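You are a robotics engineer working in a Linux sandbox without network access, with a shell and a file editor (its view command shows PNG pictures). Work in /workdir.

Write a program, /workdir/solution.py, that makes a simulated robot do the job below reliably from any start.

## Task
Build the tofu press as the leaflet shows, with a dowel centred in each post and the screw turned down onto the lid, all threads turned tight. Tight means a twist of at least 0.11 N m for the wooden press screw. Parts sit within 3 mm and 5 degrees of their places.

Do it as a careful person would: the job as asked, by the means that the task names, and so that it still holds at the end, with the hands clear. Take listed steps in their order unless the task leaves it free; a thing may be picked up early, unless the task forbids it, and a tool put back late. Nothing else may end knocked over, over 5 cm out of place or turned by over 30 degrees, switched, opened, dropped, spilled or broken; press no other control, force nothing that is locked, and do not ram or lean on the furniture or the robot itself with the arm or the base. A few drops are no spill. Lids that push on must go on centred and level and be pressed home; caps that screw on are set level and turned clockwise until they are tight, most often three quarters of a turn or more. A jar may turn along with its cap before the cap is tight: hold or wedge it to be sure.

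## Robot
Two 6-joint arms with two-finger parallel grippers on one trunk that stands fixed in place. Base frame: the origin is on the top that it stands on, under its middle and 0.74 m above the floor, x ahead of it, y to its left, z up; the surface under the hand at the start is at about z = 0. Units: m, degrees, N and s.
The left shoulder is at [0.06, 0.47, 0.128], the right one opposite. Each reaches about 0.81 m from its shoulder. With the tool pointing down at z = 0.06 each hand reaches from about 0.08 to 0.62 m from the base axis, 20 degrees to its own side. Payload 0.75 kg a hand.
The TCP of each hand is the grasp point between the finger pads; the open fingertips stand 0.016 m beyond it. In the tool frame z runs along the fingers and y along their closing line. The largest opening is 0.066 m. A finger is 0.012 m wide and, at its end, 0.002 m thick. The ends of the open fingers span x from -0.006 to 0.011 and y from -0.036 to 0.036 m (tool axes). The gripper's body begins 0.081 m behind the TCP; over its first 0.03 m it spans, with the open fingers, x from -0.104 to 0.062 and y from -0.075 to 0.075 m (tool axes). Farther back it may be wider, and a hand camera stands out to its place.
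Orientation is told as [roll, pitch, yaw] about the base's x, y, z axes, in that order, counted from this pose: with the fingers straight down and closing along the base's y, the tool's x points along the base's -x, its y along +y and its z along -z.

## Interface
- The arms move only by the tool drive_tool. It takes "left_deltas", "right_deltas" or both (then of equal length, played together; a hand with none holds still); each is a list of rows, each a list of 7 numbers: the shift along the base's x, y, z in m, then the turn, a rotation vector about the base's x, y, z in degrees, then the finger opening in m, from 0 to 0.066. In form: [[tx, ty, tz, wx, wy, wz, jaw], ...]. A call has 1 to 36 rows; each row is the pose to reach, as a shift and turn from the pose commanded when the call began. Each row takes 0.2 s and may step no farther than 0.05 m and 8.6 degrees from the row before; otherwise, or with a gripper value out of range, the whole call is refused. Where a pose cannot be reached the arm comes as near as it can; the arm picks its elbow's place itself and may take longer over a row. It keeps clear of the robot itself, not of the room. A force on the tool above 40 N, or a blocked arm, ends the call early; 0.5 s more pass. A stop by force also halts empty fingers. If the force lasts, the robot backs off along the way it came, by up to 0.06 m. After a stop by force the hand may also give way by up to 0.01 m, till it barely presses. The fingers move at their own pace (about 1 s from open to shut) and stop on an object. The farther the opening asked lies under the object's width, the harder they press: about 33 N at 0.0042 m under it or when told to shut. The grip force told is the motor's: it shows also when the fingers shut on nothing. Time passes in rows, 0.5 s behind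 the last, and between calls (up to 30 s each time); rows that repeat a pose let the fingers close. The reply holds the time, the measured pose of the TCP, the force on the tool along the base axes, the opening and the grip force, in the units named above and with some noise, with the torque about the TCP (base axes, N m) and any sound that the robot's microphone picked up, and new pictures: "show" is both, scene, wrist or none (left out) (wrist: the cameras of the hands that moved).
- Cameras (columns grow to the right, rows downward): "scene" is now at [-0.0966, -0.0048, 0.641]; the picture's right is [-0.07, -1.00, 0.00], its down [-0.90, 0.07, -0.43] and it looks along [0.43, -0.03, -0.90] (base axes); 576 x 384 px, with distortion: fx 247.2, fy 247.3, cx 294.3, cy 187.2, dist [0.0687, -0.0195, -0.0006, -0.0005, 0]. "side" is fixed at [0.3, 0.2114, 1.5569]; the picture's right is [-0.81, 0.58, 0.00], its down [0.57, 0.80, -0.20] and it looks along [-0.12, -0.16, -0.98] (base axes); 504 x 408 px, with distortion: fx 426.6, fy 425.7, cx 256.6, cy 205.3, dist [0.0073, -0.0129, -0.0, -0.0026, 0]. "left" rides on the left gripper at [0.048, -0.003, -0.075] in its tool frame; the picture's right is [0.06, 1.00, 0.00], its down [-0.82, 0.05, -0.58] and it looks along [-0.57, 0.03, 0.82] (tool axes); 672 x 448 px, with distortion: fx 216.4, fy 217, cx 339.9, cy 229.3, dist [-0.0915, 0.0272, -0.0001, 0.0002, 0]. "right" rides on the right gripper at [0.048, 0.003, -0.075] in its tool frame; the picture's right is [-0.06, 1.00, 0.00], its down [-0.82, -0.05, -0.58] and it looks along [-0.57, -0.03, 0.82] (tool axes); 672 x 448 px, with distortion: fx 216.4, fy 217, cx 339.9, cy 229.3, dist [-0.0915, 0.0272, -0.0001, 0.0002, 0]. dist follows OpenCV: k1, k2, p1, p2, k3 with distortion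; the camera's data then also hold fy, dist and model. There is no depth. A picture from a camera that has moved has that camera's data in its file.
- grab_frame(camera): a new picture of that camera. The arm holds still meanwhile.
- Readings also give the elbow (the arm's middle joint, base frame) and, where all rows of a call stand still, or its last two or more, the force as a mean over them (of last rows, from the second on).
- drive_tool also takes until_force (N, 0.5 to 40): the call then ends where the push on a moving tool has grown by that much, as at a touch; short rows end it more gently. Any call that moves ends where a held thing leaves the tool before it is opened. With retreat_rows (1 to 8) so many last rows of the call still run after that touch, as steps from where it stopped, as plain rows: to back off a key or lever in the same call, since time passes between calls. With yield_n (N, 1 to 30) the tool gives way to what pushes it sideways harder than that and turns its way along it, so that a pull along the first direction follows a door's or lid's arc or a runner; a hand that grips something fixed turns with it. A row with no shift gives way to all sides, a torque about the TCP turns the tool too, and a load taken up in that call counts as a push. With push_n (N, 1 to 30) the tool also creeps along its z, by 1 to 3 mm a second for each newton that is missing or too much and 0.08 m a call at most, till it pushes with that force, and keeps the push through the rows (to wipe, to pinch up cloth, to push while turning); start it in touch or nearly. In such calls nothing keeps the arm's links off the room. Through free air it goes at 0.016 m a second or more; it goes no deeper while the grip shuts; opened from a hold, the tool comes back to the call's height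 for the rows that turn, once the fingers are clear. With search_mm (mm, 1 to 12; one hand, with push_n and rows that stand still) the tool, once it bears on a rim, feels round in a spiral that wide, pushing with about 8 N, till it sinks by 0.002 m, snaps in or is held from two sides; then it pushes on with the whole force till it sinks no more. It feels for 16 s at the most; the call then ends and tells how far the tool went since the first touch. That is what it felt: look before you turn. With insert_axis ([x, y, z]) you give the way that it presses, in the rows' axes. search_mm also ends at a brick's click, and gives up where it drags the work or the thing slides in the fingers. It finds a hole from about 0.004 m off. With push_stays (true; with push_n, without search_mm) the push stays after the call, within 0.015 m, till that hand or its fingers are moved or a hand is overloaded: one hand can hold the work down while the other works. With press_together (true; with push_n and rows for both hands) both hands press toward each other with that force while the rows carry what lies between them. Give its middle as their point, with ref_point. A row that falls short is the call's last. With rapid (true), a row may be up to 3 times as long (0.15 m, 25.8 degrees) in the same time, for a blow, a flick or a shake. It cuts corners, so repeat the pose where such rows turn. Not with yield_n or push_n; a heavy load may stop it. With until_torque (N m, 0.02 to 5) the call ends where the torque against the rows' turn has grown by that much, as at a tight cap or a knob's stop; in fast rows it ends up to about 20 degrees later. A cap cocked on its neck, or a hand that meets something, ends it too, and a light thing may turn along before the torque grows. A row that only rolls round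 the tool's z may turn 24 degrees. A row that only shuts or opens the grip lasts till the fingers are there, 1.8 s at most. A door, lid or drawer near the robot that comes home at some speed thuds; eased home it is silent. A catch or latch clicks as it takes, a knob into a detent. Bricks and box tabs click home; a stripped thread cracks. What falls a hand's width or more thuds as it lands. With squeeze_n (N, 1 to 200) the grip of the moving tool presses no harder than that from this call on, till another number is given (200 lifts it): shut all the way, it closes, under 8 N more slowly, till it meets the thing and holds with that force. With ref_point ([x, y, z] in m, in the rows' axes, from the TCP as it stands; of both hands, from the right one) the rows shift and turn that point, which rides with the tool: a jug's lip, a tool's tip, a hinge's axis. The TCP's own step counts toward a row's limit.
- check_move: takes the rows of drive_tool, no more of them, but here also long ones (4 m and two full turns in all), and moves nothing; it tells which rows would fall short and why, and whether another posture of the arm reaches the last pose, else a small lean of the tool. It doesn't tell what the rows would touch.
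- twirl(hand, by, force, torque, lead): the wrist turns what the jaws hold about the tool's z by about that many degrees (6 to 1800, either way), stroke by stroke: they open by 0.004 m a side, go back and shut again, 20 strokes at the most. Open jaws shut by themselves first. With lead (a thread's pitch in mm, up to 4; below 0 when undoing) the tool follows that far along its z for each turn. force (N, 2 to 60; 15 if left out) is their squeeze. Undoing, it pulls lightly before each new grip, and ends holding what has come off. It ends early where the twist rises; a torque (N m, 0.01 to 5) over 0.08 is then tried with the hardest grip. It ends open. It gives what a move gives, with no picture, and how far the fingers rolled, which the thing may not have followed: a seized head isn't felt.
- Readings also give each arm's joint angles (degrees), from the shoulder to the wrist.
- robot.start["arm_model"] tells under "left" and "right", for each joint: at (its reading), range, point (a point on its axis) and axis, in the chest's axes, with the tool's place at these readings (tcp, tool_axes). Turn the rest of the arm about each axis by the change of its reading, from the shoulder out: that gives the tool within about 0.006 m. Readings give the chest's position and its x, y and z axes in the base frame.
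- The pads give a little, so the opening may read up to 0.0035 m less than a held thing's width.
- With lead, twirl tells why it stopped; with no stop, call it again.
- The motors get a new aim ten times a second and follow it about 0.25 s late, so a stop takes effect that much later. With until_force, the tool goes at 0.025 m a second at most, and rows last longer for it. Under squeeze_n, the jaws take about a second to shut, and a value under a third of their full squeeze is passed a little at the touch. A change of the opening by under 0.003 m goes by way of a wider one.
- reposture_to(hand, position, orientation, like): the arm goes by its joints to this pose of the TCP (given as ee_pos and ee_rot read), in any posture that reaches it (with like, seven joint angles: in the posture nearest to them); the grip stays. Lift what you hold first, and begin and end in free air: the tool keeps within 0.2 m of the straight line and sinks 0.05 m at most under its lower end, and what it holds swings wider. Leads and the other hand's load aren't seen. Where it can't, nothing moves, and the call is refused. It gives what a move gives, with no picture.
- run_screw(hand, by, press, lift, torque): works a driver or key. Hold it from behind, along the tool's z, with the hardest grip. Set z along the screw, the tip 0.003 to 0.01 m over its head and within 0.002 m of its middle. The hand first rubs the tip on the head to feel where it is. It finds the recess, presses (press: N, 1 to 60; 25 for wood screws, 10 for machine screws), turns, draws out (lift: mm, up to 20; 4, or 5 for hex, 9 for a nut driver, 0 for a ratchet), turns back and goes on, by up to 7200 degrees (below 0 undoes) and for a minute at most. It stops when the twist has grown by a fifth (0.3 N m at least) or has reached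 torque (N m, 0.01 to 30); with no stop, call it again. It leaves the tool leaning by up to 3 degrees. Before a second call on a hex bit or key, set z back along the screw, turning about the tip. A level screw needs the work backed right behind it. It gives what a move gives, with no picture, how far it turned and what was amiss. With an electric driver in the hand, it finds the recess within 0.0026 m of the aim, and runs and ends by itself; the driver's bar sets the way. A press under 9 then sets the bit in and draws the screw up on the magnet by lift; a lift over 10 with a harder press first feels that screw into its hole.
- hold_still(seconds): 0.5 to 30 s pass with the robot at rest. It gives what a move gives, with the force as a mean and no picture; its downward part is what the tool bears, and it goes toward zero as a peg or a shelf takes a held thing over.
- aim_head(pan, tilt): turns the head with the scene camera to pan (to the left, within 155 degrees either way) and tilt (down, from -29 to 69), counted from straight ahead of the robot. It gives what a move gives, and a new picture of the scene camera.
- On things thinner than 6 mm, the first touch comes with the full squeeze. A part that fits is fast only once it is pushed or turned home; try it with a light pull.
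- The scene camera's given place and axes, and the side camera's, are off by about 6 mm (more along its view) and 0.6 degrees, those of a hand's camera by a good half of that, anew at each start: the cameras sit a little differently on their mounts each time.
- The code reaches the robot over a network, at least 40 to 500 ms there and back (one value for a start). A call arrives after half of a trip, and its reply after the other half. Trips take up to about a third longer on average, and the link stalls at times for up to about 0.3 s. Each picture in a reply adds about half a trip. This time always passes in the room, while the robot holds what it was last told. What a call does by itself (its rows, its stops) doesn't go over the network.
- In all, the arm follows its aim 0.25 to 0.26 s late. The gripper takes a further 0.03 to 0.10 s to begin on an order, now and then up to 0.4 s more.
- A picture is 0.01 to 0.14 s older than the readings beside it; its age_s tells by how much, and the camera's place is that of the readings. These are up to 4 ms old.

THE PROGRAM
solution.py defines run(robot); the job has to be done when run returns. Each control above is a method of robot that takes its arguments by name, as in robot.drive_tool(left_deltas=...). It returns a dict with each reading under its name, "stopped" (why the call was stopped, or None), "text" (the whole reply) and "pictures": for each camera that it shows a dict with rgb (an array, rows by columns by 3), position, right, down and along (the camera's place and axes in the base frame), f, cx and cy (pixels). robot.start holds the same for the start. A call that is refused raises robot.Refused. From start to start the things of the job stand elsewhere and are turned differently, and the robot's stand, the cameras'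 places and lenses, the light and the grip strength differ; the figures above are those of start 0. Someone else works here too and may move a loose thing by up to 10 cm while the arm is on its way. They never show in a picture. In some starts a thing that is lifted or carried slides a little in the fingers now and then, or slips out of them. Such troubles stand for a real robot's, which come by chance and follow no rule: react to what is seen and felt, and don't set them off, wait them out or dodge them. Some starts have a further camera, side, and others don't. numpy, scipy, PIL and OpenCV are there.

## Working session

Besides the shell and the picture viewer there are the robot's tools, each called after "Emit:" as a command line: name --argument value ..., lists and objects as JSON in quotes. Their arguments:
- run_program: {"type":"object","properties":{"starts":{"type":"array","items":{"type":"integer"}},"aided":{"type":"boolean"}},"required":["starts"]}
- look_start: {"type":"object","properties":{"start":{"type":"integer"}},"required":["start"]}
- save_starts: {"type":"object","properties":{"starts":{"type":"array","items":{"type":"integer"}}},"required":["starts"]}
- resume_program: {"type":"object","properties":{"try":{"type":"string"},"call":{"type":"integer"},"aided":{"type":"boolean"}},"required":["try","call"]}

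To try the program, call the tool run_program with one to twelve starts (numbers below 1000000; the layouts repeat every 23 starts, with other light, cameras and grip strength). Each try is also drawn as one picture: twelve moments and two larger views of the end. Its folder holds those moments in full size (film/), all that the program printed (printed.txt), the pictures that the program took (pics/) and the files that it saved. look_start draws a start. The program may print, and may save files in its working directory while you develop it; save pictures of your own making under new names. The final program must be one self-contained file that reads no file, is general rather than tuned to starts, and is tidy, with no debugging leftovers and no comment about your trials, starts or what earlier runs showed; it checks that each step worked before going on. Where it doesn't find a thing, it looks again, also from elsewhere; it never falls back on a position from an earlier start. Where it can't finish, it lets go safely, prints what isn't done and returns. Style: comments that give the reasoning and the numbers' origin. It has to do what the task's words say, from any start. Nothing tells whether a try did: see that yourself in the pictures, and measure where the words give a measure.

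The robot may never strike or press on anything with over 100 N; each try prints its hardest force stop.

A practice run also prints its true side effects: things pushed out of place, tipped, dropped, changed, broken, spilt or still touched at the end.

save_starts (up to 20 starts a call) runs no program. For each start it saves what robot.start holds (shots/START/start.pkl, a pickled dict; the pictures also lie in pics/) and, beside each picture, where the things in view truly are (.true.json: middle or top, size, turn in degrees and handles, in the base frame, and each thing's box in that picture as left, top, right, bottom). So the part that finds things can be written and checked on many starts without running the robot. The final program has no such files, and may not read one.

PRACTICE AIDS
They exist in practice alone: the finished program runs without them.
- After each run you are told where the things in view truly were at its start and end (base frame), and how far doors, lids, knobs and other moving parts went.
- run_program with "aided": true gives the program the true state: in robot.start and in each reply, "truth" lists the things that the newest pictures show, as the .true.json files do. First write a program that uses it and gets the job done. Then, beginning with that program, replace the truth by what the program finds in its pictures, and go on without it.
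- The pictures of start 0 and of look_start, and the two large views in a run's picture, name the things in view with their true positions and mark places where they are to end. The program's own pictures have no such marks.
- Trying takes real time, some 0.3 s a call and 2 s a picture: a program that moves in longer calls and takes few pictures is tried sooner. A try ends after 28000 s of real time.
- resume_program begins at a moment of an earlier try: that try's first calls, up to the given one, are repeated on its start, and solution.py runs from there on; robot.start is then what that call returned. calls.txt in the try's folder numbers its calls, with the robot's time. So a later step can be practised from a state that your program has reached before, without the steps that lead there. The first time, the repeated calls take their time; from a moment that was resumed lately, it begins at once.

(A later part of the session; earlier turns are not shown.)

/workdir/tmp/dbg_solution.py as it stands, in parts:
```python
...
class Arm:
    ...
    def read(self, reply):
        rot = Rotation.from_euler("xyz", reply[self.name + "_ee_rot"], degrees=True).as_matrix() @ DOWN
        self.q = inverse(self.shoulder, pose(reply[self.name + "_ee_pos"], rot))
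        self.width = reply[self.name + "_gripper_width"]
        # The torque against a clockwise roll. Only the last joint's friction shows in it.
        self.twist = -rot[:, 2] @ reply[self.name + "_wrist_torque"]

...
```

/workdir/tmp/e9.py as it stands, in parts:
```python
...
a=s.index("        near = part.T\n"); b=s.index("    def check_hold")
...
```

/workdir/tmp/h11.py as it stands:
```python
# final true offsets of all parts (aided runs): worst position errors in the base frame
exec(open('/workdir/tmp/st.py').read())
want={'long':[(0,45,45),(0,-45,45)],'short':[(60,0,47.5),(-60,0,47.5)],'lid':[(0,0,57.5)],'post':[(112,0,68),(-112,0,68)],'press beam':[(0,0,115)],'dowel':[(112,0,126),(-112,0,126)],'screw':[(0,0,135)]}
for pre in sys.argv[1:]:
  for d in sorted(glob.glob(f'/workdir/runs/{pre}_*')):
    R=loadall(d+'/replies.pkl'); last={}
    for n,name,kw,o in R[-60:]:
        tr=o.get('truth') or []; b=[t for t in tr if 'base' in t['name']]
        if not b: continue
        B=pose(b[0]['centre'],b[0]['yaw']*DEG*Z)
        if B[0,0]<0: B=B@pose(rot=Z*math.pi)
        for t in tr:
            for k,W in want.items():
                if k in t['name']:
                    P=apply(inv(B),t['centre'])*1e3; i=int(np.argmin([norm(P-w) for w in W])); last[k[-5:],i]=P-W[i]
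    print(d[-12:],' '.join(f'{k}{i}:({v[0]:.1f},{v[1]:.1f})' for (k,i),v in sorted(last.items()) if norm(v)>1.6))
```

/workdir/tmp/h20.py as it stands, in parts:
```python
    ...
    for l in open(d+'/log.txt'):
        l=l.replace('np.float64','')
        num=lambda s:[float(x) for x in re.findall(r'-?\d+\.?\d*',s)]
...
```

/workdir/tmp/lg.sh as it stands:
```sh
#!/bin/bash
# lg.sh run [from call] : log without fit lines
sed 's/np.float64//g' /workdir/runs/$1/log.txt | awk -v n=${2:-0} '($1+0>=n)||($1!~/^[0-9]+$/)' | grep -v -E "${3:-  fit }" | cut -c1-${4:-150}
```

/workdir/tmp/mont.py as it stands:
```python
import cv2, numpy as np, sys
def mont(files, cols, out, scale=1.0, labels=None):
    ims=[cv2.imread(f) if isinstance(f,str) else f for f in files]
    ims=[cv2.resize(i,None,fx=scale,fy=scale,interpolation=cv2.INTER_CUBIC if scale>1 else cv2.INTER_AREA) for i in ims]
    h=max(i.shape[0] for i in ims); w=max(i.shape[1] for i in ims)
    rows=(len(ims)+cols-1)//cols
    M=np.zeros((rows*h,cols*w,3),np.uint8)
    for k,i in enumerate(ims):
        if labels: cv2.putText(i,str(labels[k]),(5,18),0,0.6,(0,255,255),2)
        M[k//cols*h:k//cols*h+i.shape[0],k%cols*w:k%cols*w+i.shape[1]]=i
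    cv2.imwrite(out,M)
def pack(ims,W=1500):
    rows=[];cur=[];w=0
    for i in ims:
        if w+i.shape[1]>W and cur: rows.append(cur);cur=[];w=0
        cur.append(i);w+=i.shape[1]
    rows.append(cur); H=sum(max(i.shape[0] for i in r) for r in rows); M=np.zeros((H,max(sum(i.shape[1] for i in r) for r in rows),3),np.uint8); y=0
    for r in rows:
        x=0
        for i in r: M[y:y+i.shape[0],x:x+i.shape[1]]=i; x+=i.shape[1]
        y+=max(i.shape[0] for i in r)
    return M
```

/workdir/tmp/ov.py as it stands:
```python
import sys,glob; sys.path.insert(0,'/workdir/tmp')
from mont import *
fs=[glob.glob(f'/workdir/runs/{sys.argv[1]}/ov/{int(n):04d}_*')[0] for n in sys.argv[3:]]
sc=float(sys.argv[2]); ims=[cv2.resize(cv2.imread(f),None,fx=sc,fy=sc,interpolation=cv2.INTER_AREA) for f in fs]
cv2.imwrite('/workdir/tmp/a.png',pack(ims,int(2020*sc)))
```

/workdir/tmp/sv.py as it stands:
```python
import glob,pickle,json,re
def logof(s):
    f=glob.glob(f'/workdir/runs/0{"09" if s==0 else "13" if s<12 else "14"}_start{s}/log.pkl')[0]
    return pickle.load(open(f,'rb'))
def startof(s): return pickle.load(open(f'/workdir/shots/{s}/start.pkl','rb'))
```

```bash
cd /workdir; timeout 200 python3 tmp/h11.py 036 2>&1 | tail -8 | cut -c1-200; for s in 152 154 155 156 157 158 159; do echo == $s; sed 's/np.float64//g' runs/036_start$s/log.txt | grep -E "CENTRE|slid|SEAT dowel|POKE|REFIT|trouble" | cut -c1-135; done | head -150
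```

```text
036_start152 dowel0:(0.4,1.8) dowel1:(0.6,-1.7) post1:(0.6,-1.7)
036_start154 
036_start155 
036_start156 dowel1:(-1.0,2.0) lid0:(-1.0,2.0)
036_start157 dowel1:(-0.1,2.1) post1:(0.9,2.1)
036_start158 
036_start159 dowel1:(0.0,2.0)
== 152
403 726s PRINT trouble: the beam isn't where it was
403 726s MARK trouble
536 996s SEAT dowel 0.72 [2.1 -24.0 -1.7 | 3.4 1.2 1.2] err [ 1.5 -0.2 -0. ]
542 1024s SEAT dowel 0.75 [1.6 -24.3 -2.2 | 3.6 0.3 1.7] err [ 0.9 -0.5 -0.5]
543 1030s CENTRE -0.112 [-0.5 25.3 -0.3 | -3.6 -0.3 -1.6] False
543 1030s REFIT dowel 1 1.2079083037055383 [  0.  -26.5  10. ]
545 1034s SEAT dowel 0.55 [1.1 -23.6 -2.0 | 3.4 0.9 2.5] err [ 0.4  0.2 -0.3]
547 1037s SEAT dowel 0.56 [1.4 -23.8 -1.8 | 3.6 1.0 1.9] err [ 0.8 -0.  -0.1]
550 1044s   slid [0.6 -1.6 0.7 | -0.2 -0.2 -0.2]
551 1045s   slid [0.2 -0.6 0.7 | -0.2 0.0 0.0]
552 1046s   slid [0.4 0.3 0.3 | -0.0 0.0 -0.0]
556 1051s SEAT dowel 0.49 [0.7 0.1 -2.7 | -1.3 0.8 0.2] err [-0.8  1.6 -1. ]
559 1061s SEAT dowel 0.73 [0.9 -0.5 -3.5 | -1.0 0.1 0.3] err [-0.7  1.1 -1.8]
560 1066s CENTRE -0.112 [-0.9 1.1 2.4 | 1.0 -0.1 -0.2] True
594 1113s SEAT dowel 0.69 [-1.0 -20.4 -0.5 | 1.4 0.2 0.0] err [-0.8  0.1  1.2]
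600 1135s SEAT dowel 0.65 [-1.0 -20.2 -2.4 | 1.8 0.4 0.5] err [-0.7  0.2 -0.7]
602 1145s CENTRE 0.112 [0.5 21.5 1.8 | -1.8 -0.4 -0.6] False
602 1145s REFIT dowel 1 1.2247712817291299 [  0.   -37.26   8.58]
604 1150s SEAT dowel 0.65 [-0.6 -20.3 -3.3 | 2.1 0.3 -0.7] err [-0.4  0.1 -1.6]
606 1152s SEAT dowel 0.63 [-0.6 -20.7 -4.5 | 2.4 0.4 -0.5] err [-0.3 -0.3 -2.8]
609 1160s   slid [0.2 -0.8 -0.1 | -0.1 0.2 0.0]
610 1160s   slid [0.1 -0.3 0.3 | -0.1 0.1 -0.1]
614 1165s SEAT dowel 0.65 [-0.7 0.8 -5.7 | 2.4 0.4 -0.5] err [-0.3  0.2 -4. ]
617 1175s SEAT dowel 0.63 [-0.1 -1.0 -6.6 | 1.8 -0.3 -1.5] err [ 0.3 -1.6 -4.9]
618 1180s CENTRE 0.112 [-0.3 1.7 5.9 | -1.8 0.3 1.3] False
618 1180s REFIT dowel 1 1.1469309721194842 [  0.   -37.26   8.58]
620 1185s SEAT dowel 0.66 [-0.7 0.7 -5.3 | 2.4 0.4 -0.5] err [-0.3  0.  -3.6]
622 1187s SEAT dowel 0.69 [-0.8 0.7 -5.4 | 2.4 0.5 -0.6] err [-0.3  0.  -3.7]
624 1189s SEAT dowel 0.67 [-0.8 0.3 -4.3 | 2.5 0.4 -0.5] err [-0.4 -0.4 -2.6]
627 1195s   slid [-0.8 -0.0 -0.2 | 0.1 0.1 0.1]
631 1199s SEAT dowel 0.66 [-1.5 2.5 -5.7 | 2.8 0.5 0.4] err [-0.9 -0.2 -4. ]
632 1205s REFIT lid 0 -inf [ 0.  -3.5 30. ]
632 1205s REFIT lid 0 -inf [ 0.  -3.5 30. ]
632 1205s REFIT lid 0 -inf [ 0.  -3.5 30. ]
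632 1205s REFIT lid 0 -inf [ 0.  -3.5 30. ]
634 1210s SEAT dowel 0.6 [-0.7 0.8 -6.4 | 2.3 -0.3 -0.5] err [-0.  -1.8 -4.7]
635 1215s CENTRE 0.112 [0.3 -0.2 5.3 | -2.3 0.3 0.4] True
775 1462s POKE right 25 2.0 [112.72  -0.43  68.07] err [ 0.2 -1.2  0.1]
784 1483s POKE left 48 1.97 [-112.18   -1.31   67.99] err [-0.7  0.4 -0. ]
797 1519s SEAT dowel 0.65 [0.1 0.5 -3.6 | -0.7 -0.2 -1.7] err [-0.3 -1.3 -1.9]
798 1525s CENTRE 0.112 [-0.5 -0.7 3.4 | 0.7 0.2 1.5] True
800 1529s SEAT dowel 0.75 [0.3 -0.5 -3.8 | -0.5 -0.0 -0.2] err [-0.3  1.1 -2.1]
801 1534s CENTRE -0.112 [-0.2 0.1 2.8 | 0.5 0.0 0.1] True
== 154
408 699s SEAT dowel 0.73 [1.8 -25.6 -1.7 | 3.3 0.7 1.7] err [-0.2  0.5 -0. ]
414 723s SEAT dowel 0.76 [1.2 -25.6 -2.0 | 3.5 0.5 2.2] err [ 0.3  0.5 -0.3]
415 728s CENTRE 0.112 [-0.1 26.1 -0.7 | -3.5 -0.5 -1.0] False
415 728s REFIT dowel 1 1.1551441291323572 [  0.  -26.5  10. ]
417 733s SEAT dowel 0.61 [1.2 -25.1 -2.2 | 5.5 0.5 2.5] err [ 0.3  0.  -0.5]
419 736s SEAT dowel 0.66 [1.4 -25.0 -2.4 | 7.1 0.6 2.4] err [ 0.1 -0.1 -0.7]
422 742s   slid [1.1 -4.3 -0.5 | -0.5 0.0 -0.1]
423 743s   slid [0.9 0.2 -0.7 | -0.0 -0.1 -0.4]
427 749s SEAT dowel 0.48 [0.8 -2.0 -1.6 | 1.0 0.3 1.1] err [0.2 2.9 0.1]
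430 758s SEAT dowel 0.68 [0.5 0.2 -3.2 | 1.2 0.5 1.2] err [ 0.5  0.8 -1.5]
431 764s CENTRE 0.112 [-0.8 0.7 1.9 | -1.2 -0.5 -0.5] True
470 818s SEAT dowel 0.67 [0.9 -19.1 -1.3 | -0.2 -0.1 -0.4] err [ 0.8 -0.8  0.4]
477 844s SEAT dowel 0.72 [1.0 -20.2 -4.7 | 0.3 -0.2 -0.2] err [ 0.6  0.3 -3. ]
479 854s CENTRE -0.112 [-0.7 20.9 4.2 | -0.3 0.2 0.2] False
479 854s REFIT dowel 1 1.238400007402114 [  0.   -30.5   10.39]
481 859s SEAT dowel 0.49 [1.5 -19.2 -3.5 | 0.0 0.1 -0.4] err [ 0.2 -0.7 -1.8]
483 861s SEAT dowel 0.55 [1.1 -26.2 -2.5 | 2.0 0.0 0.1] err [ 0.6  6.2 -0.8]
485 863s SEAT dowel 0.5 [1.4 -24.2 -1.5 | 2.1 0.2 -0.5] err [0.3 4.2 0.2]
487 865s SEAT dowel 0.58 [1.5 -21.2 0.0 | 3.6 0.2 -0.3] err [0.2 1.2 1.7]
490 872s   slid [0.4 -2.0 0.8 | -0.3 0.1 -0.3]
491 873s   slid [-0.6 0.2 0.1 | -0.2 -0.0 -0.1]
495 877s SEAT dowel 0.49 [0.1 0.1 -0.2 | -2.1 0.1 -0.0] err [-0.   0.9  1.5]
498 886s SEAT dowel 0.67 [0.1 1.1 -2.8 | -2.2 0.1 -0.8] err [-0.1 -0.  -1.1]
499 891s CENTRE -0.112 [0.2 -1.1 2.0 | 2.2 -0.1 0.9] True
639 1122s POKE left 10 2.0 [-111.78    0.28   68.15] err [ 0.2 -0.7  0.2]
648 1141s POKE right 10 1.89 [112.27   0.04  67.45] err [ 0.3  1.  -0.6]
651 1152s PRINT trouble: the press isn't where it was
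651 1152s MARK trouble
700 1262s SEAT dowel 0.65 [-0.5 0.2 -3.6 | -0.6 0.3 -0.1] err [ 0.5  0.7 -1.9]
701 1267s CENTRE 0.112 [-0.4 -0.3 2.3 | 0.6 -0.3 -0.3] True
703 1271s SEAT dowel 0.7 [-0.1 -1.2 -3.4 | -0.5 0.0 -1.1] err [ 0.1  0.2 -1.7]
704 1276s CENTRE -0.112 [-0.5 0.6 2.6 | 0.5 -0.0 1.3] True
== 155
450 784s SEAT dowel 0.75 [-0.3 -20.8 -2.2 | 1.0 0.4 -0.6] err [-0.3 -0.2 -0.5]
455 802s SEAT dowel 0.75 [-0.5 -20.6 -2.5 | 1.2 1.1 -0.5] err [-0.2 -0.3 -0.8]
456 807s CENTRE 0.112 [-0.1 21.0 1.2 | -1.2 -1.1 1.0] False
456 807s REFIT dowel 1 1.228298077688379 [  0.  -26.5  10. ]
458 812s SEAT dowel 0.54 [-0.1 -20.0 -2.6 | 3.0 0.2 -0.8] err [-0.6 -0.9 -0.9]
460 815s SEAT dowel 0.66 [-0.2 -20.3 -2.1 | 2.2 0.3 -1.0] err [-0.4 -0.7 -0.4]
463 821s   slid [-0.5 -0.8 0.0 | -0.2 0.0 -0.1]
464 822s   slid [-0.7 0.6 -0.4 | -0.2 0.0 0.5]
465 823s   slid [-0.7 1.5 0.1 | 0.1 0.1 0.0]
466 824s   slid [0.8 1.4 0.0 | 0.3 -0.1 -0.2]
470 829s SEAT dowel 0.62 [1.4 0.1 -2.5 | 2.5 0.2 0.2] err [-0.4  0.9 -0.8]
473 838s SEAT dowel 0.74 [1.0 1.1 -3.5 | 2.7 1.0 0.1] err [-0.1 -0.1 -1.8]
474 843s CENTRE 0.112 [-1.1 -0.6 2.5 | -2.7 -1.0 0.1] True
514 903s SEAT dowel 0.68 [0.9 -21.0 -1.6 | 0.2 -0.4 -0.3] err [0.5 0.9 0.1]
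521 930s SEAT dowel 0.73 [0.9 -21.1 -3.3 | 0.8 0.3 -0.2] err [ 0.5  1.1 -1.6]
523 941s CENTRE -0.112 [-0.5 21.6 2.5 | -0.8 -0.3 0.2] False
523 941s REFIT dowel 1 1.1584711712960654 [  0.   -30.5   10.39]
525 946s SEAT dowel 0.63 [1.5 -20.8 -2.6 | 0.7 0.1 -0.3] err [-0.1  0.7 -0.9]
527 948s SEAT dowel 0.59 [1.7 -21.8 -2.4 | -0.3 0.1 -0.3] err [-0.3  1.8 -0.7]
529 950s SEAT dowel 0.63 [1.6 -21.5 -1.7 | 0.5 0.0 -0.1] err [-0.2  1.5 -0. ]
532 957s   slid [1.3 -2.2 1.1 | -0.0 -0.1 -0.2]
533 958s   slid [1.0 -0.1 0.3 | 0.1 -0.0 -0.3]
537 963s SEAT dowel 0.58 [2.3 1.5 -2.2 | 0.1 -0.2 0.1] err [ 0.7 -0.4 -0.5]
540 973s SEAT dowel 0.68 [2.6 0.6 -2.7 | -0.2 0.4 -1.0] err [ 0.4  0.4 -1. ]
541 978s CENTRE -0.112 [-1.1 -0.5 2.0 | 0.2 -0.4 1.0] True
669 1204s POKE left 14 1.83 [-113.12    0.26   68.09] err [-0.1  0.2  0.1]
678 1224s POKE right 11 1.92 [111.71  -0.12  67.46] err [ 0.7 -0.1 -0.5]
691 1261s SEAT dowel 0.74 [0.0 1.9 -3.6 | 0.1 0.9 -0.7] err [-0.  -0.8 -1.9]
692 1268s CENTRE 0.112 [0.2 -1.1 2.7 | -0.1 -0.9 0.8] True
694 1272s SEAT dowel 0.68 [1.1 0.8 -3.4 | -0.0 0.5 -0.8] err [-0.1  0.2 -1.7]
695 1278s CENTRE -0.112 [-1.0 -0.8 2.7 | 0.0 -0.5 1.2] True
== 156
268 587s PRINT trouble: the left hand stopped: stopped in row 12 (left hand): the held thing left the tool; the commanded pose is now t
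268 587s MARK trouble
557 1175s SEAT dowel 0.73 [-0.6 -23.5 -1.6 | 3.8 0.4 0.3] err [-0.4  0.5  0.1]
561 1192s SEAT dowel 0.76 [-0.4 -23.3 -1.8 | 4.1 0.7 0.4] err [-0.6  0.3 -0.1]
562 1198s CENTRE 0.112 [0.4 23.8 -0.9 | -4.1 -0.7 -0.2] False
562 1198s REFIT dowel 1 1.2401753007258964 [  0.  -26.5  10. ]
564 1203s SEAT dowel 0.64 [-0.1 -23.1 -1.8 | 3.6 0.4 -0.0] err [-0.9  0.1 -0.1]
566 1206s SEAT dowel 0.66 [-0.1 -24.5 -2.3 | 3.3 0.3 0.0] err [-0.9  1.5 -0.6]
569 1215s   slid [0.7 -3.4 0.1 | -0.5 0.1 -0.0]
570 1216s   slid [0.3 1.7 0.1 | 0.2 -0.1 -0.0]
571 1218s   slid [0.2 0.4 -0.0 | -0.1 -0.0 -0.0]
575 1224s SEAT dowel 0.61 [-0.3 1.9 -4.5 | 1.1 0.4 0.0] err [-0.7 -0.9 -2.8]
578 1235s SEAT dowel 0.74 [-0.6 0.6 -3.6 | 0.9 0.9 -0.1] err [-0.4  0.4 -1.9]
579 1241s CENTRE 0.112 [0.4 0.2 2.3 | -0.9 -0.9 0.0] True
617 1306s SEAT dowel 0.75 [-0.2 -21.9 -2.2 | 2.0 -0.1 0.5] err [-0.8 -0.1 -0.5]
621 1323s SEAT dowel 0.74 [-0.8 -21.4 -2.4 | 2.3 0.1 0.8] err [-0.2 -0.6 -0.7]
622 1329s CENTRE -0.112 [0.7 22.1 0.5 | -2.3 -0.1 -0.5] False
622 1329s REFIT dowel 1 1.1828378709109852 [  0.   -37.26   8.58]
624 1334s SEAT dowel 0.7 [-0.4 -21.4 -3.3 | 2.7 -0.1 0.3] err [-0.6 -0.6 -1.6]
626 1338s SEAT dowel 0.72 [-0.4 -21.7 -4.1 | 3.1 -0.0 0.3] err [-0.6 -0.3 -2.4]
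629 1346s   slid [-0.7 -2.2 1.2 | -0.3 0.1 0.0]
630 1347s   slid [-0.9 -0.1 0.6 | -0.2 0.1 -0.0]
634 1353s SEAT dowel 0.72 [-1.0 0.9 -5.2 | 2.5 -0.1 0.1] err [ 0.  -0.9 -3.5]
637 1364s SEAT dowel 0.69 [-0.6 -0.7 -6.3 | 1.9 0.1 -0.7] err [-0.4  0.7 -4.6]
638 1370s CENTRE -0.112 [0.6 1.2 4.7 | -1.9 -0.1 0.7] True
774 1652s POKE left 23 2.0 [-111.94    1.14   67.96] err [-0.9  0.1 -0. ]
783 1674s POKE right 10 1.94 [112.21   0.13  67.44] err [-0.8  1.1 -0.6]
797 1718s SEAT dowel 0.74 [-0.5 1.0 -3.2 | 0.0 1.0 -0.4] err [-0.5  1.  -1.5]
798 1724s CENTRE 0.112 [0.1 -0.8 1.9 | -0.0 -1.0 0.7] True
800 1729s SEAT dowel 0.69 [-0.1 -0.6 -3.3 | 3.3 0.4 0.1] err [ 0.1 -0.4 -1.6]
801 1735s CENTRE -0.112 [-0.3 0.2 2.2 | -3.3 -0.4 -0.2] True
== 157
451 770s SEAT dowel 0.73 [-1.1 -23.4 -2.6 | 1.1 -0.2 0.1] err [-0.8 -1.4 -0.9]
455 785s SEAT dowel 0.75 [-0.7 -23.2 -3.0 | 1.5 0.2 0.1] err [-0.4 -1.3 -1.3]
456 790s CENTRE -0.112 [0.3 23.6 1.5 | -1.5 -0.2 0.3] False
456 790s REFIT dowel 1 1.2511250261596727 [  0.  -26.5  10. ]
458 795s SEAT dowel 0.54 [-0.1 -22.3 -3.8 | 3.7 -0.1 -1.2] err [ 0.2 -0.4 -2.1]
460 798s SEAT dowel 0.59 [-0.1 -21.7 -2.5 | 5.6 0.1 -0.3] err [ 0.2  0.2 -0.8]
463 804s   slid [0.2 -2.3 -0.9 | -0.4 -0.2 -0.4]
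464 805s   slid [0.4 1.2 -0.9 | -0.1 0.1 0.0]
```

```bash
cd /workdir; for s in 157 158 159; do echo == $s; sed 's/np.float64//g' runs/036_start$s/log.txt | grep -E -B1 "CENTRE" | grep -E "CENTRE|SEAT" | cut -c1-110; done; for s in 152 154 155 156 157 158 159; do echo -n "$s refits: "; grep -c "REFIT dowel" runs/036_start$s/log.txt; done; grep -n "def truth" -A14 dev/dbg.py | cut -c1-170
```

```text
== 157
455 785s SEAT dowel 0.75 [-0.7 -23.2 -3.0 | 1.5 0.2 0.1] err [-0.4 -1.3 -1.3]
456 790s CENTRE -0.112 [0.3 23.6 1.5 | -1.5 -0.2 0.3] False
473 820s SEAT dowel 0.69 [-1.3 -0.2 -3.4 | -1.0 0.3 0.2] err [-0.2 -1.3 -1.7]
474 825s CENTRE -0.112 [0.5 0.7 2.3 | 1.0 -0.4 -0.2] True
513 888s SEAT dowel 0.71 [0.0 -20.0 -5.1 | 1.6 -0.2 -0.2] err [-0.7  0.  -3.4]
514 893s CENTRE 0.112 [-0.5 20.7 3.3 | -1.6 0.2 -0.3] False
530 926s SEAT dowel 0.7 [0.2 0.5 -6.4 | 2.4 -0.2 -1.0] err [-0.8 -0.4 -4.7]
532 936s CENTRE 0.112 [-0.2 -0.0 5.3 | -2.4 0.2 0.8] True
702 1240s SEAT dowel 0.7 [-0.6 -2.5 -6.7 | 0.3 0.2 0.7] err [-0.6 -2.6 -5. ]
703 1247s CENTRE -0.112 [0.5 2.9 5.8 | -0.3 -0.2 -0.8] False
718 1274s SEAT dowel 0.66 [-1.0 0.4 -3.7 | 2.1 0.2 0.2] err [-0.8 -1.7 -2. ]
719 1279s CENTRE -0.112 [0.6 -0.2 2.4 | -2.1 -0.2 -0.1] True
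721 1283s SEAT dowel 0.7 [0.1 0.9 -3.9 | -0.6 0.1 -1.1] err [ 0.  -0.1 -2.2]
722 1288s CENTRE 0.112 [-0.2 -1.7 2.5 | 0.6 -0.1 0.7] False
738 1319s SEAT dowel 0.68 [-1.1 -1.2 -4.1 | -0.0 -0.2 1.1] err [-0.2 -0.1 -2.4]
740 1329s CENTRE 0.112 [0.7 0.3 2.9 | 0.0 0.2 -1.4] True
== 158
631 1157s SEAT dowel 0.74 [-1.2 -21.6 -3.1 | 2.9 0.3 -0.5] err [ 0.5 -0.4 -1.4]
632 1162s CENTRE 0.112 [0.5 22.1 1.2 | -2.9 -0.3 0.4] False
651 1196s SEAT dowel 0.71 [-1.0 -0.5 -3.7 | -0.5 0.4 -0.3] err [-0.  -0.5 -2. ]
652 1202s CENTRE 0.112 [0.6 1.6 2.9 | 0.5 -0.4 0.2] False
668 1232s SEAT dowel 0.73 [-1.0 0.9 -4.1 | 0.6 0.3 -0.7] err [-0.1  0.1 -2.4]
669 1238s CENTRE 0.112 [0.5 -0.4 3.0 | -0.6 -0.3 0.5] True
713 1316s SEAT dowel 0.72 [0.1 -19.8 -1.8 | 0.9 -0.4 1.2] err [ 0.3 -1.2 -0.1]
715 1325s CENTRE -0.112 [0.2 20.7 0.5 | -0.9 0.4 -0.6] False
729 1354s SEAT dowel 0.63 [0.6 -1.5 -5.9 | -0.3 0.0 -1.6] err [ 0.4  0.5 -4.2]
730 1360s CENTRE -0.112 [-0.6 1.6 5.0 | 0.3 -0.0 1.9] False
746 1390s SEAT dowel 0.63 [0.6 0.4 -6.2 | -0.9 0.0 1.6] err [ 0.4  0.6 -4.5]
747 1396s CENTRE -0.112 [-0.5 -0.2 5.5 | 0.9 -0.0 -1.3] True
894 1681s SEAT dowel 0.61 [0.1 1.9 -3.3 | -0.1 -0.0 -0.7] err [-0.1 -1.  -1.6]
895 1687s CENTRE -0.112 [-0.6 -2.3 2.4 | 0.1 0.0 0.4] False
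911 1720s SEAT dowel 0.59 [0.8 -1.8 -7.6 | -1.4 0.0 -1.7] err [ 0.2  0.8 -5.9]
913 1730s CENTRE -0.112 [-1.2 0.9 6.7 | 1.4 -0.0 1.6] True
915 1734s SEAT dowel 0.73 [-0.2 1.5 -4.0 | 0.5 0.2 -0.3] err [ 1.1 -0.5 -2.3]
916 1740s CENTRE 0.112 [-0.3 -1.2 3.2 | -0.5 -0.2 0.6] True
== 159
461 750s SEAT dowel 0.77 [-0.3 -23.3 -2.9 | 3.7 0.5 -0.9] err [ 0.1 -1.3 -1.2]
462 755s CENTRE -0.112 [0.1 23.9 0.1 | -3.7 -0.5 1.0] False
477 784s SEAT dowel 0.74 [0.4 0.9 -3.2 | -1.1 0.5 -0.0] err [ 0.4 -1.1 -1.5]
478 789s CENTRE -0.112 [-0.4 -0.3 1.8 | 1.1 -0.5 -0.0] True
515 849s SEAT dowel 0.72 [-0.8 -20.7 -4.6 | 1.1 -0.2 0.6] err [-0.4 -0.8 -2.9]
516 854s CENTRE 0.112 [0.3 20.9 3.3 | -1.1 0.2 -0.3] False
532 887s SEAT dowel 0.7 [-0.7 -0.1 -6.5 | 0.4 -0.3 -0.8] err [ 0.2 -1.2 -4.8]
534 897s CENTRE 0.112 [0.4 -0.1 5.1 | -0.4 0.3 1.0] True
692 1178s SEAT dowel 0.74 [0.0 1.3 -3.3 | -0.6 0.3 -1.1] err [ 0.  -0.7 -1.6]
693 1183s CENTRE -0.112 [0.5 -0.9 2.0 | 0.6 -0.3 1.0] True
695 1188s SEAT dowel 0.69 [0.2 0.1 -3.5 | -0.9 0.1 -1.4] err [ 1.1  0.  -1.8]
696 1193s CENTRE 0.112 [-0.3 0.1 2.3 | 0.9 -0.1 1.6] True
152 refits: 3
154 refits: 2
155 refits: 2
156 refits: 2
157 refits: 4
158 refits: 5
159 refits: 2
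20:def truth(job, part):
21-    things = PX.seen.values() if hasattr(PX, 'seen') else []
22-    b = [t for t in things if 'base' in t['name']]; own = [t for t in things if part.name.split()[-1] == t['name'].split()[-1] and part.name.split()[0] in t['name']]
23-    if not b or not own: return ''
24-    B = pose(b[0]['centre'], b[0]['yaw'] * DEG * Z); B = B @ pose(rot=Z * math.pi * (B[:3, 0] @ job.base.T[:3, 0] < 0)); rel = (inv(job.base.T) @ part.T)[:3, 3]
25-    return 'err ' + str(np.round(min((rel - apply(inv(B), t['centre']) for t in own), key=norm) * 1e3, 1))
26-def show(tag, views, bodies):
27-    ims = []
28-    for v in views:
29-        im = v.rgb[..., ::-1]; im = cv2.convertScaleAbs(im, alpha=230 / np.percentile(im, 99)); im = cv2.resize(im, None, fx=1.5, fy=1.5, interpolation=cv2.INTER_CUBIC
30-        for b in bodies:
31-            e = Edges(v, b, bodies, 2)
32-            if not len(e.index): continue
33-            for p, k in zip(e.pixels, e.match(0.9)[1] / e.share): cv2.circle(im, tuple(int(x) for x in ((p + 0.5) * 1.5 - 0.5) * 16), 14, (0, 255, 0) if k > 0.4 else (
34-        ims.append(im)
```

```bash
cd /workdir && tmp/lg.sh 036_start154 640 "XXXX" 170 | head -24; echo ======; tmp/lg.sh 036_start158 415 "  fit |sway" 120 | awk '$1+0<=620' | head -60
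```

```text
641 1126s   fit own 0.83 0 [2.6 6.0 2.0 | -0.5 0.2 0.7]
641 1126s   fit base 0.88/234 long  0.16/1 long  0.88/113 short 0.50/18 short 0.86/101 lid 0.44/18 post 0.83/67 post 0.00/0 beam 0.83/66 dowel 0.00/0 dowel 0.50/13 screw 
643 1132s   poked [-0.66  0.25 -2.14]
647 1136s   fit own 0.87 0 [0.8 1.7 1.3 | -0.6 0.2 0.0]
647 1136s   fit base 0.90/231 long  0.44/7 long  0.88/107 short 0.38/15 short 0.84/104 lid 0.48/15 post 0.00/0 beam 0.82/58 dowel 0.00/0 dowel 0.09/1 screw 0.00/0
647 1136s SEAT post 0.8 [1.2 1.6 -0.3 | -0.1 0.2 0.2] err [ 1.4  0.6 -0.1]
648 1141s MARK move
648 1141s POKE right 10 1.89 [112.27   0.04  67.45] err [ 0.3  1.  -0.6]
651 1152s   fit own 0.37 29 [0.0 0.0 0.0 | 0.0 0.0 0.0]
651 1152s PRINT trouble: the press isn't where it was
651 1152s MARK trouble
698 1251s survey again 1 0.89 [254.58  -4.19  19.73] -179.2
698 1251s again long side 0.68 [0.1 0.9 0.0 | 2.0 0.5 0.2]
698 1251s again long side 0.89 [0.1 -0.5 -0.0 | -1.7 -0.2 0.0]
698 1251s again short side 0.48 [0.2 0.2 -0.5 | -0.0 -0.0 0.2]
698 1251s again short side 0.37 [-0.5 0.4 -0.6 | 0.4 1.2 0.3]
698 1251s again lid 0.42 [0.7 -0.6 -0.9 | -1.1 -0.0 -1.6]
698 1251s again post 0.77 [0.7 2.0 -1.3 | 0.5 0.2 -0.1]
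698 1251s again post 0.77 [-0.1 0.3 -1.0 | 0.6 -0.3 -0.2]
698 1251s again beam 0.84 [0.4 1.0 -0.8 | 1.1 -0.4 0.0]
698 1251s again dowel 0.63 [0.2 -0.5 0.7 | 1.5 0.1 -1.0]
698 1251s again dowel 0.66 [-0.5 -0.7 -1.2 | 0.6 0.1 0.6]
698 1251s again screw 0.78 [0.0 -0.2 -1.2 | -0.5 -0.1 0.1]
698 1251s MARK move
======
415 749s spot beam 0.87 [-0.2 -1.7 -3.4 | -1.1 0.8 -0.2]
417 751s spot beam 0.87 [-0.3 0.2 0.3 | -0.2 0.6 -0.0]
418 754s at grasp beam [0.4 0.1 -0.4 | -0.0 0.0 0.0]
421 757s grip beam 0.83 [0.1 -0.1 -1.0 | -0.4 0.1 -0.2] 0.0432
424 771s MARK carried
426 779s watch 81 0.44 [ -37.88   37.05   56.3   -60.56  109.59 -145.98]
428 779s   off [-0.9 -2.0 0.4 | -0.4 -0.5 0.5] 72.3 err [ 0.8  1.8 -1.5] 0.0432
432 783s   off [0.1 -0.3 0.5 | 0.0 0.4 0.1] 53.1 err [ 1.   1.5 -1.6] 0.0432
433 785s    home [-0.3 0.7 -0.5 | -0.1 -0.3 0.2]
434 786s    home [0.5 -1.2 0.2 | -0.5 0.2 0.3]
435 787s    home [1.3 -0.2 0.4 | -0.0 -0.1 -0.0]
438 789s   off [-0.1 0.9 -3.3 | 0.6 2.5 -0.2] 48.5 err [ 1.   1.3 -2.1] 0.0432
442 797s   off [-0.5 -0.3 -4.8 | -0.1 3.2 0.3] 47.8 err [ 0.6  0.4 -2.2] 0.0432
446 804s   off [-0.5 -1.2 -4.8 | -0.3 3.2 0.3] 48.5 err [-0.3  0.1 -1.6] 0.0432
449 807s   off [-0.8 -0.7 1.2 | -0.5 0.2 0.2] 52.5 err [ 0.9  0.6 -1.6] 0.0432
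450 809s    home [-0.1 0.4 -0.4 | 0.1 0.0 0.1]
453 811s   off [0.9 0.6 -3.3 | 0.5 2.5 -0.1] 48.6 err [ 0.9  0.1 -2. ] 0.0434
457 819s   off [-0.5 -0.3 -3.9 | 0.2 2.7 0.3] 49.2 err [ 0.3  0.  -1.9] 0.0435
461 826s   off [-0.5 -0.9 -3.9 | 0.3 2.7 -0.1] 49.1 err [ 0.2 -0.2 -2. ] 0.0435
463 830s    home [0.6 0.1 -0.3 | 0.1 -0.1 -0.1]
466 832s   off [-0.7 0.2 -2.2 | 0.4 1.9 0.1] 48.7 err [ 0.3  0.3 -1.7] 0.0437
470 839s   off [-0.9 -0.8 -6.1 | -0.4 3.8 -0.0] 48.8 err [-0.6 -0.1 -2.4] 0.0435
474 846s   off [-0.2 -0.9 -6.0 | -0.1 3.8 0.1] 48.6 err [ 0.2 -0.3 -1.6] 0.0435
477 849s   off [0.2 -0.6 0.6 | -0.4 0.4 -0.0] 54.3 err [ 0.   0.7 -1.3] 0.0435
478 851s    home [0.4 -0.5 0.5 | 0.0 -0.2 0.3]
479 852s    home [0.8 -1.0 1.9 | 0.1 0.1 -0.4]
480 853s    home [2.0 -0.6 0.1 | -0.0 -0.4 -0.1]
481 854s    home [0.8 0.2 -1.3 | -0.2 -0.2 0.1]
484 856s   off [0.0 0.1 -4.2 | 0.4 2.9 -0.1] 48.9 err [-0.   0.7 -1.5] 0.0435
488 864s   off [-0.4 0.2 -8.8 | 0.0 5.3 -0.2] 49.9 err [ 0.2 -0.2 -2.1] 0.0431
492 871s   off [0.8 -0.2 -10.2 | -0.1 6.0 -0.3] 50.4 err [-1.   0.2 -1.9] 0.0431
492 871s PRINT trouble: the beam doesn't find its way in
492 871s MARK trouble
499 893s grip beam 0.91 [0.1 -0.0 -0.0 | -0.0 0.1 -0.0] 0.0431
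504 901s spot beam 0.8 [-0.2 1.2 -3.5 | -0.3 0.8 0.1]
550 1000s survey again 1 0.83 [251.25  -8.86  19.84] 178.2
550 1000s again long side 0.83 [0.0 0.7 -0.2 | 0.8 -0.4 0.3]
550 1000s again long side 0.87 [-0.9 -1.3 1.0 | -1.9 0.3 0.1]
550 1000s again short side 0.44 [-0.5 -0.0 0.5 | 0.2 0.4 0.3]
550 1000s again short side 0.52 [-0.7 0.4 0.8 | 0.4 0.1 0.1]
550 1000s again lid 0.83 [-0.2 -0.3 0.3 | 0.9 -0.8 0.5]
550 1000s again post 0.82 [-0.1 -0.7 -0.7 | 1.7 0.3 -4.0]
550 1000s again post 0.75 [0.2 1.3 1.5 | 1.1 0.6 -1.2]
550 1000s again beam 0.88 [2.1 2.6 1.4 | 1.8 -0.9 -0.3]
550 1000s again dowel 0.89 [2.1 1.2 -2.3 | -0.2 -1.9 -0.5]
550 1000s again dowel 0.87 [2.4 0.4 -2.7 | 0.1 -2.2 -0.2]
550 1000s again screw 0.77 [0.2 3.9 0.8 | 0.8 0.4 -0.2]
550 1000s MARK move
550 1000s PLAN beam right 4.53 cost 0.0 [  0.    0.  115.2]
552 1011s spot beam 0.76 [-0.1 -3.2 -0.7 | -1.8 -0.4 0.4]
554 1013s spot beam 0.82 [-1.1 0.5 0.1 | 0.1 0.0 -0.2]
555 1015s at grasp beam [0.4 0.1 0.5 | -0.2 0.0 0.1]
558 1019s grip beam 0.76 [-0.7 -0.1 -1.3 | -0.0 0.1 -0.3] 0.0437
560 1032s MARK carried
563 1045s watch 57 0.44 [-107.06   -1.1   117.85   63.63   69.41  137.78]
565 1045s   off [-3.5 -1.3 1.0 | 0.3 0.1 -0.8] 75.3 err [-2.2 -0.6 -0.7] 0.0437
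569 1049s   off [-0.3 0.2 0.9 | -0.2 -0.1 -0.1] 56.1 err [-2.1  0.1 -1.9] 0.0437
570 1051s    home [-0.7 1.0 1.3 | 0.2 -0.1 0.3]
571 1052s    home [0.2 -1.0 2.9 | 0.0 0.3 -0.0]
572 1053s    home [1.0 -1.1 -1.3 | -0.1 -0.0 -0.1]
```

```bash
cd /workdir && ls -t tmp/*.py | head -8; cat tmp/st.py | cut -c1-200; cat $(ls -t tmp/h2*.py | head -2) | cut -c1-220 | head -60; grep -n "def level" -A22 dev/p*.py | cut -c1-150
```

```text
tmp/dbg_solution.py
tmp/h24.py
tmp/h23.py
tmp/h22.py
tmp/h21.py
tmp/st.py
tmp/h20.py
tmp/pv.py
import sys; sys.path.insert(0,'/workdir/tmp')
from mont import *
from sv import *
exec(compile(open('/workdir/tmp/dbg_solution.py').read(),'solution.py','exec'))
import builtins; print=builtins.print
def log(*a): print(*a)
_show=show
def loadall(f):
    out=[]
    with open(f,'rb') as h:
        while True:
            try: out.append(pickle.load(h))
            except EOFError: return out
_P={}
def picsof(run):
    if run not in _P:
        c=f'/workdir/runs/{run}/sums.pkl'
        if not os.path.exists(c): pickle.dump({int(cv2.imread(f)[::7,::7].sum()):f for f in glob.glob(f'/workdir/runs/{run}/pics/*.png')},open(c,'wb'))
        _P[run]=pickle.load(open(c,'rb')),{r[0]:r for r in loadall(f'/workdir/runs/{run}/replies.pkl')}
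    return _P[run]
class Replay:
    r=None;t=0
    def __init__(s,run,n): s.run,s.n=run,n
    def grab_frame(s,camera):
        s.n+=1; S,R=picsof(s.run); o=dict(R[s.n][3]); o['pictures']={c:{**p,'rgb':cv2.imread(S[p['rgb']])[...,::-1]} for c,p in o['pictures'].items()}; return o
def state(run,n,m=''):
    global PX
    PX=Replay(run,n); return restore(f'/workdir/runs/{run}/st/{m}{n}.pkl')
def replay(run,n):
    J,name,a=state(run,n,'m'); os.chdir('/workdir/tmp'); return J,a,getattr(J,name)(*a)
def from_overlay(run,n,k):
    f=[x for x in glob.glob(f'/workdir/runs/{run}/ov/{n:04d}_*.jpg') if 'lost' not in x and 'seat' not in x][0]
    im=cv2.imread(f)[:,k*1008:(k+1)*1008]; b,g,r=(im[...,i].astype(int) for i in range(3))
    m=(((g-np.maximum(r,b))>35)|((np.minimum(r,b)-g)>35)).astype(np.uint8); m=cv2.dilate(m,np.ones((3,3),np.uint8))
    im=cv2.inpaint(im,m,2,cv2.INPAINT_NS)
    return cv2.resize(im,(672,448),interpolation=cv2.INTER_AREA)[...,::-1]
def use_overlays(run,n0,n1):
    R={r[0]:r for r in loadall(f'/workdir/runs/{run}/replies.pkl')}
    def grab(s,camera):
        s.n+=1; o=dict(R[s.n][3]); o['pictures']={c:{**p,'rgb':from_overlay(run,n1,s.n-n0-1)} for c,p in o['pictures'].items()}; return o
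    Replay.grab_frame=grab; seen={}
    for k in range(max(1,n1-40),n1+1):
        o=R[k][3] if k in R else {}
        if o.get('truth'): seen={**{k:t for k,t in seen.items() if k[0] not in [x['name'] for x in o['truth']]},**{(t['name'],i):t for i,t in enumerate(o['truth'])}}
    Replay.seen=seen
exec(open('/workdir/tmp/st.py').read())
Q=[]
def log(*a):
    if a[0]=='SEAT': Q.append(a[2])
def show(*a): pass
os.chdir('/workdir/tmp')
for s in range(123,131):
    run=f'033_start{s}'
    for n in sorted(int(os.path.basename(f)[1:-4]) for f in glob.glob(f'/workdir/runs/{run}/st/i*.pkl')):
        J,name,a=state(run,n,'i')
        if J.kinds['beam'][0].seat is None: continue
        loose=[d for d in J.kinds['dowel'] if d.seat is None]
        if not loose: break
        for place in J.free_places(STEP['dowel'])[::2]:
            J,name,a=state(run,n,'i'); d=[d for d in J.kinds['dowel'] if d.seat is None][0]; d.place=d.seat=place; d.T=J.base.T@place
            try: J.inspect(d,*a[1:])
            except Trouble: pass
print('phantom',np.sort(Q)[::-1])
exec(open('/workdir/tmp/st.py').read())
import re
rows=[]
for d in sorted(sum((glob.glob(f'/workdir/runs/{r}_start*') for r in sys.argv[1:]),[])):
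    R={r[0]:r for r in loadall(d+'/replies.pkl')}; L=open(d+'/log.txt').read().splitlines()
    for i,l in enumerate(L):
        if 'REFIT dowel' not in l: continue
        hand=('left','right')[int(l.split()[4])]; seg=[]
        for m in L[i+1:]:
            if 'MARK' in m: break
            seg.append(m)
        g=[int(m.split()[0]) for m in seg if 'at grasp' in m]; S=[int(m.split()[0]) for m in seg if 'SEAT dowel' in m]; O=[int(m.split()[0]) for m in seg if '  off ' in m]
        if not g or not O or S[-1]<g[0]: continue
        P=lambda n: np.array(R[n][3][hand+'_ee_pos']) if hand+'_ee_pos' in R[n][3] else P(n-1)
        def rel(n):
            tr=(R[n][3].get('truth') or [])+(R[n-1][3].get('truth') or []); c=[min((np.array(t['centre']) for t in tr if k in t['name']),key=lambda c:norm((c-P(g[0]))[:2])) for k in ('dowel','post')]
            return (c[0]-c[1])[1]*1e3
        try: a,b,c,e=rel(S[-2]),rel(O[0]),rel(O[-1]),rel(S[-1])
        except ValueError: continue
        if abs(a)>8: continue
        op=next(n for n in range(O[-1],S[-1]) if R[n][3].get(hand+'_gripper_width',0)>0.014)
        rows.append((a,b-a,(P(O[0])-P(g[0]))[1]*1e3,c-b,(P(O[-1])-P(O[0]))[1]*1e3,e-c,(P(op-1)-P(O[-1]))[1]*1e3,(P(op)-P(op-1))[1]*1e3,e,float(re.findall(r'-?\d+\.?\d*',l.split('[')[1])[1])))
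A=np.array(rows); print('before | close: dowel hand | move: dowel hand | release: dowel relax open | after | grasp'); print(np.round(A,1))
rms=lambda v: round(float(np.sqrt((v**2).mean())),2)
print('after',rms(A[:,8]),'close',rms(A[:,1]),'move',rms(A[:,3]-A[:,4]),'release',rms(A[:,5]),'blind',rms(A[:,8]-A[:,0]-A[:,4]))
dev/p7_plan.py:101:    def level(self):
dev/p7_plan.py-102-        """A dowel's roll about its axis can't be seen, so its z is counted as up."""
dev/p7_plan.py-103-        if self.name == "dowel" and self.T is not None:
dev/p7_plan.py-104-            axis = self.T[:3, 1]
dev/p7_plan.py-105-            across = unit(np.cross(axis, Z))
dev/p7_plan.py-106-            self.T = pose(self.T[:3, 3], np.c_[across, axis, np.cross(across, axis)])
dev/p7_plan.py-107-
dev/p7_plan.py-108-
dev/p7_plan.py-109-def make_parts():
dev/p7_plan.py-110-    """The base and the other parts, each kind under its name."""
dev/p7_plan.py-111-    leans, around = (0, -15, 15, -30, 30, -45, 45), range(-135, 136, 15)
dev/p7_plan.py-112-    base, long, short, lid = base_shape(), long_shape(), short_shape(), lid_shape()
dev/p7_plan.py-113-    post, beam, dowel, screw = post_shape(), beam_shape(), dowel_shape(), screw_shape()
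dev/p7_plan.py-114-    # The base is dragged by the strip between a groove and its side.
dev/p7_plan.py-115-    strip = [(x, y, 16) for x in (0, -30, 30, -60, 60) for y in (-67.9, 67.9)]
dev/p7_plan.py-116-    # Once the groove is taken, the side in it serves instead, held low so that it doesn't tip.
dev/p7_plan.py-117-    rims = [(x, y, z) for z in (24, 36) for x in (0, -25, 25) for y in (-45, 45)]
dev/p7_plan.py-118-    # Flat faces touch the pads only at the tips, so those go low on a side, near the edge that has to find its groove.
dev/p7_plan.py-119-    low = [(0, 0, -3), (20, 0, -3), (-20, 0, -3)]
dev/p7_plan.py-120-    # A side that lies flat is taken by the tab beyond a notch, and stood up by leaning the hand the other way.
dev/p7_plan.py-121-    long_tabs, short_tabs = [(-72.85, 0, 17), (72.85, 0, 17)], [(-57.85, 0, -11), (57.85, 0, -11)]
dev/p7_plan.py-122-    # A short side's notches are shut at the top, so a finger gets into one only from well aside.
dev/p7_plan.py-123-    aside = [tilt for tilt in around if abs(tilt) >= 45]
```

```bash
cd /workdir && python3 tmp/ov.py 036_start157 0.7 702 718 2>&1 | tail -3; ls runs/036_start157/ov | tail -12
```

```text
0718_fit.jpg
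0718_seat.jpg
0721_fit.jpg
0721_seat.jpg
0724_fit.jpg
0724_seat.jpg
0726_fit.jpg
0726_seat.jpg
0734_fit.jpg
0734_seat.jpg
0738_fit.jpg
0738_seat.jpg
```

```bash
cd /workdir && cat > tmp/h25.py <<'EOF'
# crops of the review overlays round the dowel
exec(open('/workdir/tmp/st.py').read())
ims=[]
for run,n in (('036_start157',702),('036_start157',718),('036_start157',530),('036_start158',911),('036_start159',532),('036_start152',617)):
    im=cv2.imread(f'/workdir/runs/{run}/ov/{n:04d}_seat.jpg')
    ims.append(cv2.resize(im[170:400,390:620],None,fx=1.8,fy=1.8,interpolation=cv2.INTER_CUBIC))
cv2.imwrite('/workdir/tmp/a.png',np.vstack([np.hstack(ims[:3]),np.hstack(ims[3:])]))
EOF
python3 tmp/h25.py 2>&1 | tail -3; cat tmp/h23.py | head -0; cat tmp/h22.py | cut -c1-220; ls runs/036_start157/st | grep i | tr '\n' ' '; grep -n "def dowel_shape" -A8 dev/p2_parts.py
```

```text
import pickle,glob,numpy as np
res=sum((pickle.load(open(f,'rb')) for f in glob.glob('h21_*.pkl')),[])
for kind in ('two','top','near'):
    A=np.array([r[4] for r in res if r[2]==kind]); print(kind,len(A))
    for i,sh in enumerate(('0','+7','-7','4,13,3')):
        print('  ',sh.ljust(7),' | '.join(f"{nm} rms {np.sqrt((A[:,4*i+j]**2).mean()):.2f} >2:{(abs(A[:,4*i+j])>2).sum()} >4:{(abs(A[:,4*i+j])>4).sum()} q<.45:{(A[:,4*i+j+1]<.45).sum()}" for nm,j in (('old',0),('new',2))
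i111.pkl i151.pkl i191.pkl i246.pkl i288.pkl i326.pkl i370.pkl i411.pkl i449.pkl i454.pkl i457.pkl i459.pkl i469.pkl i472.pkl i507.pkl i512.pkl i515.pkl i517.pkl i525.pkl i529.pkl i568.pkl i588.pkl i605.pkl i620.pkl i675.pkl i686.pkl i696.pkl i701.pkl i704.pkl i706.pkl i714.pkl i717.pkl i720.pkl i723.pkl i725.pkl i733.pkl i737.pkl 90:def dowel_shape():
91-    s = Shape()
92-    s.ROUND = 0.002
93-    s.walls(circle(6), "y", -35.5, 35.5, smooth=True)
94-    for k in (-1, 1):
95-        s.outline(circle(4.7, corners=12), "y", k * 37, k)
96-    s.box((-4.2, 4.2), (-36, 36), (-4.2, 4.2), BROWN)
97-    return s.finish()
98-
```

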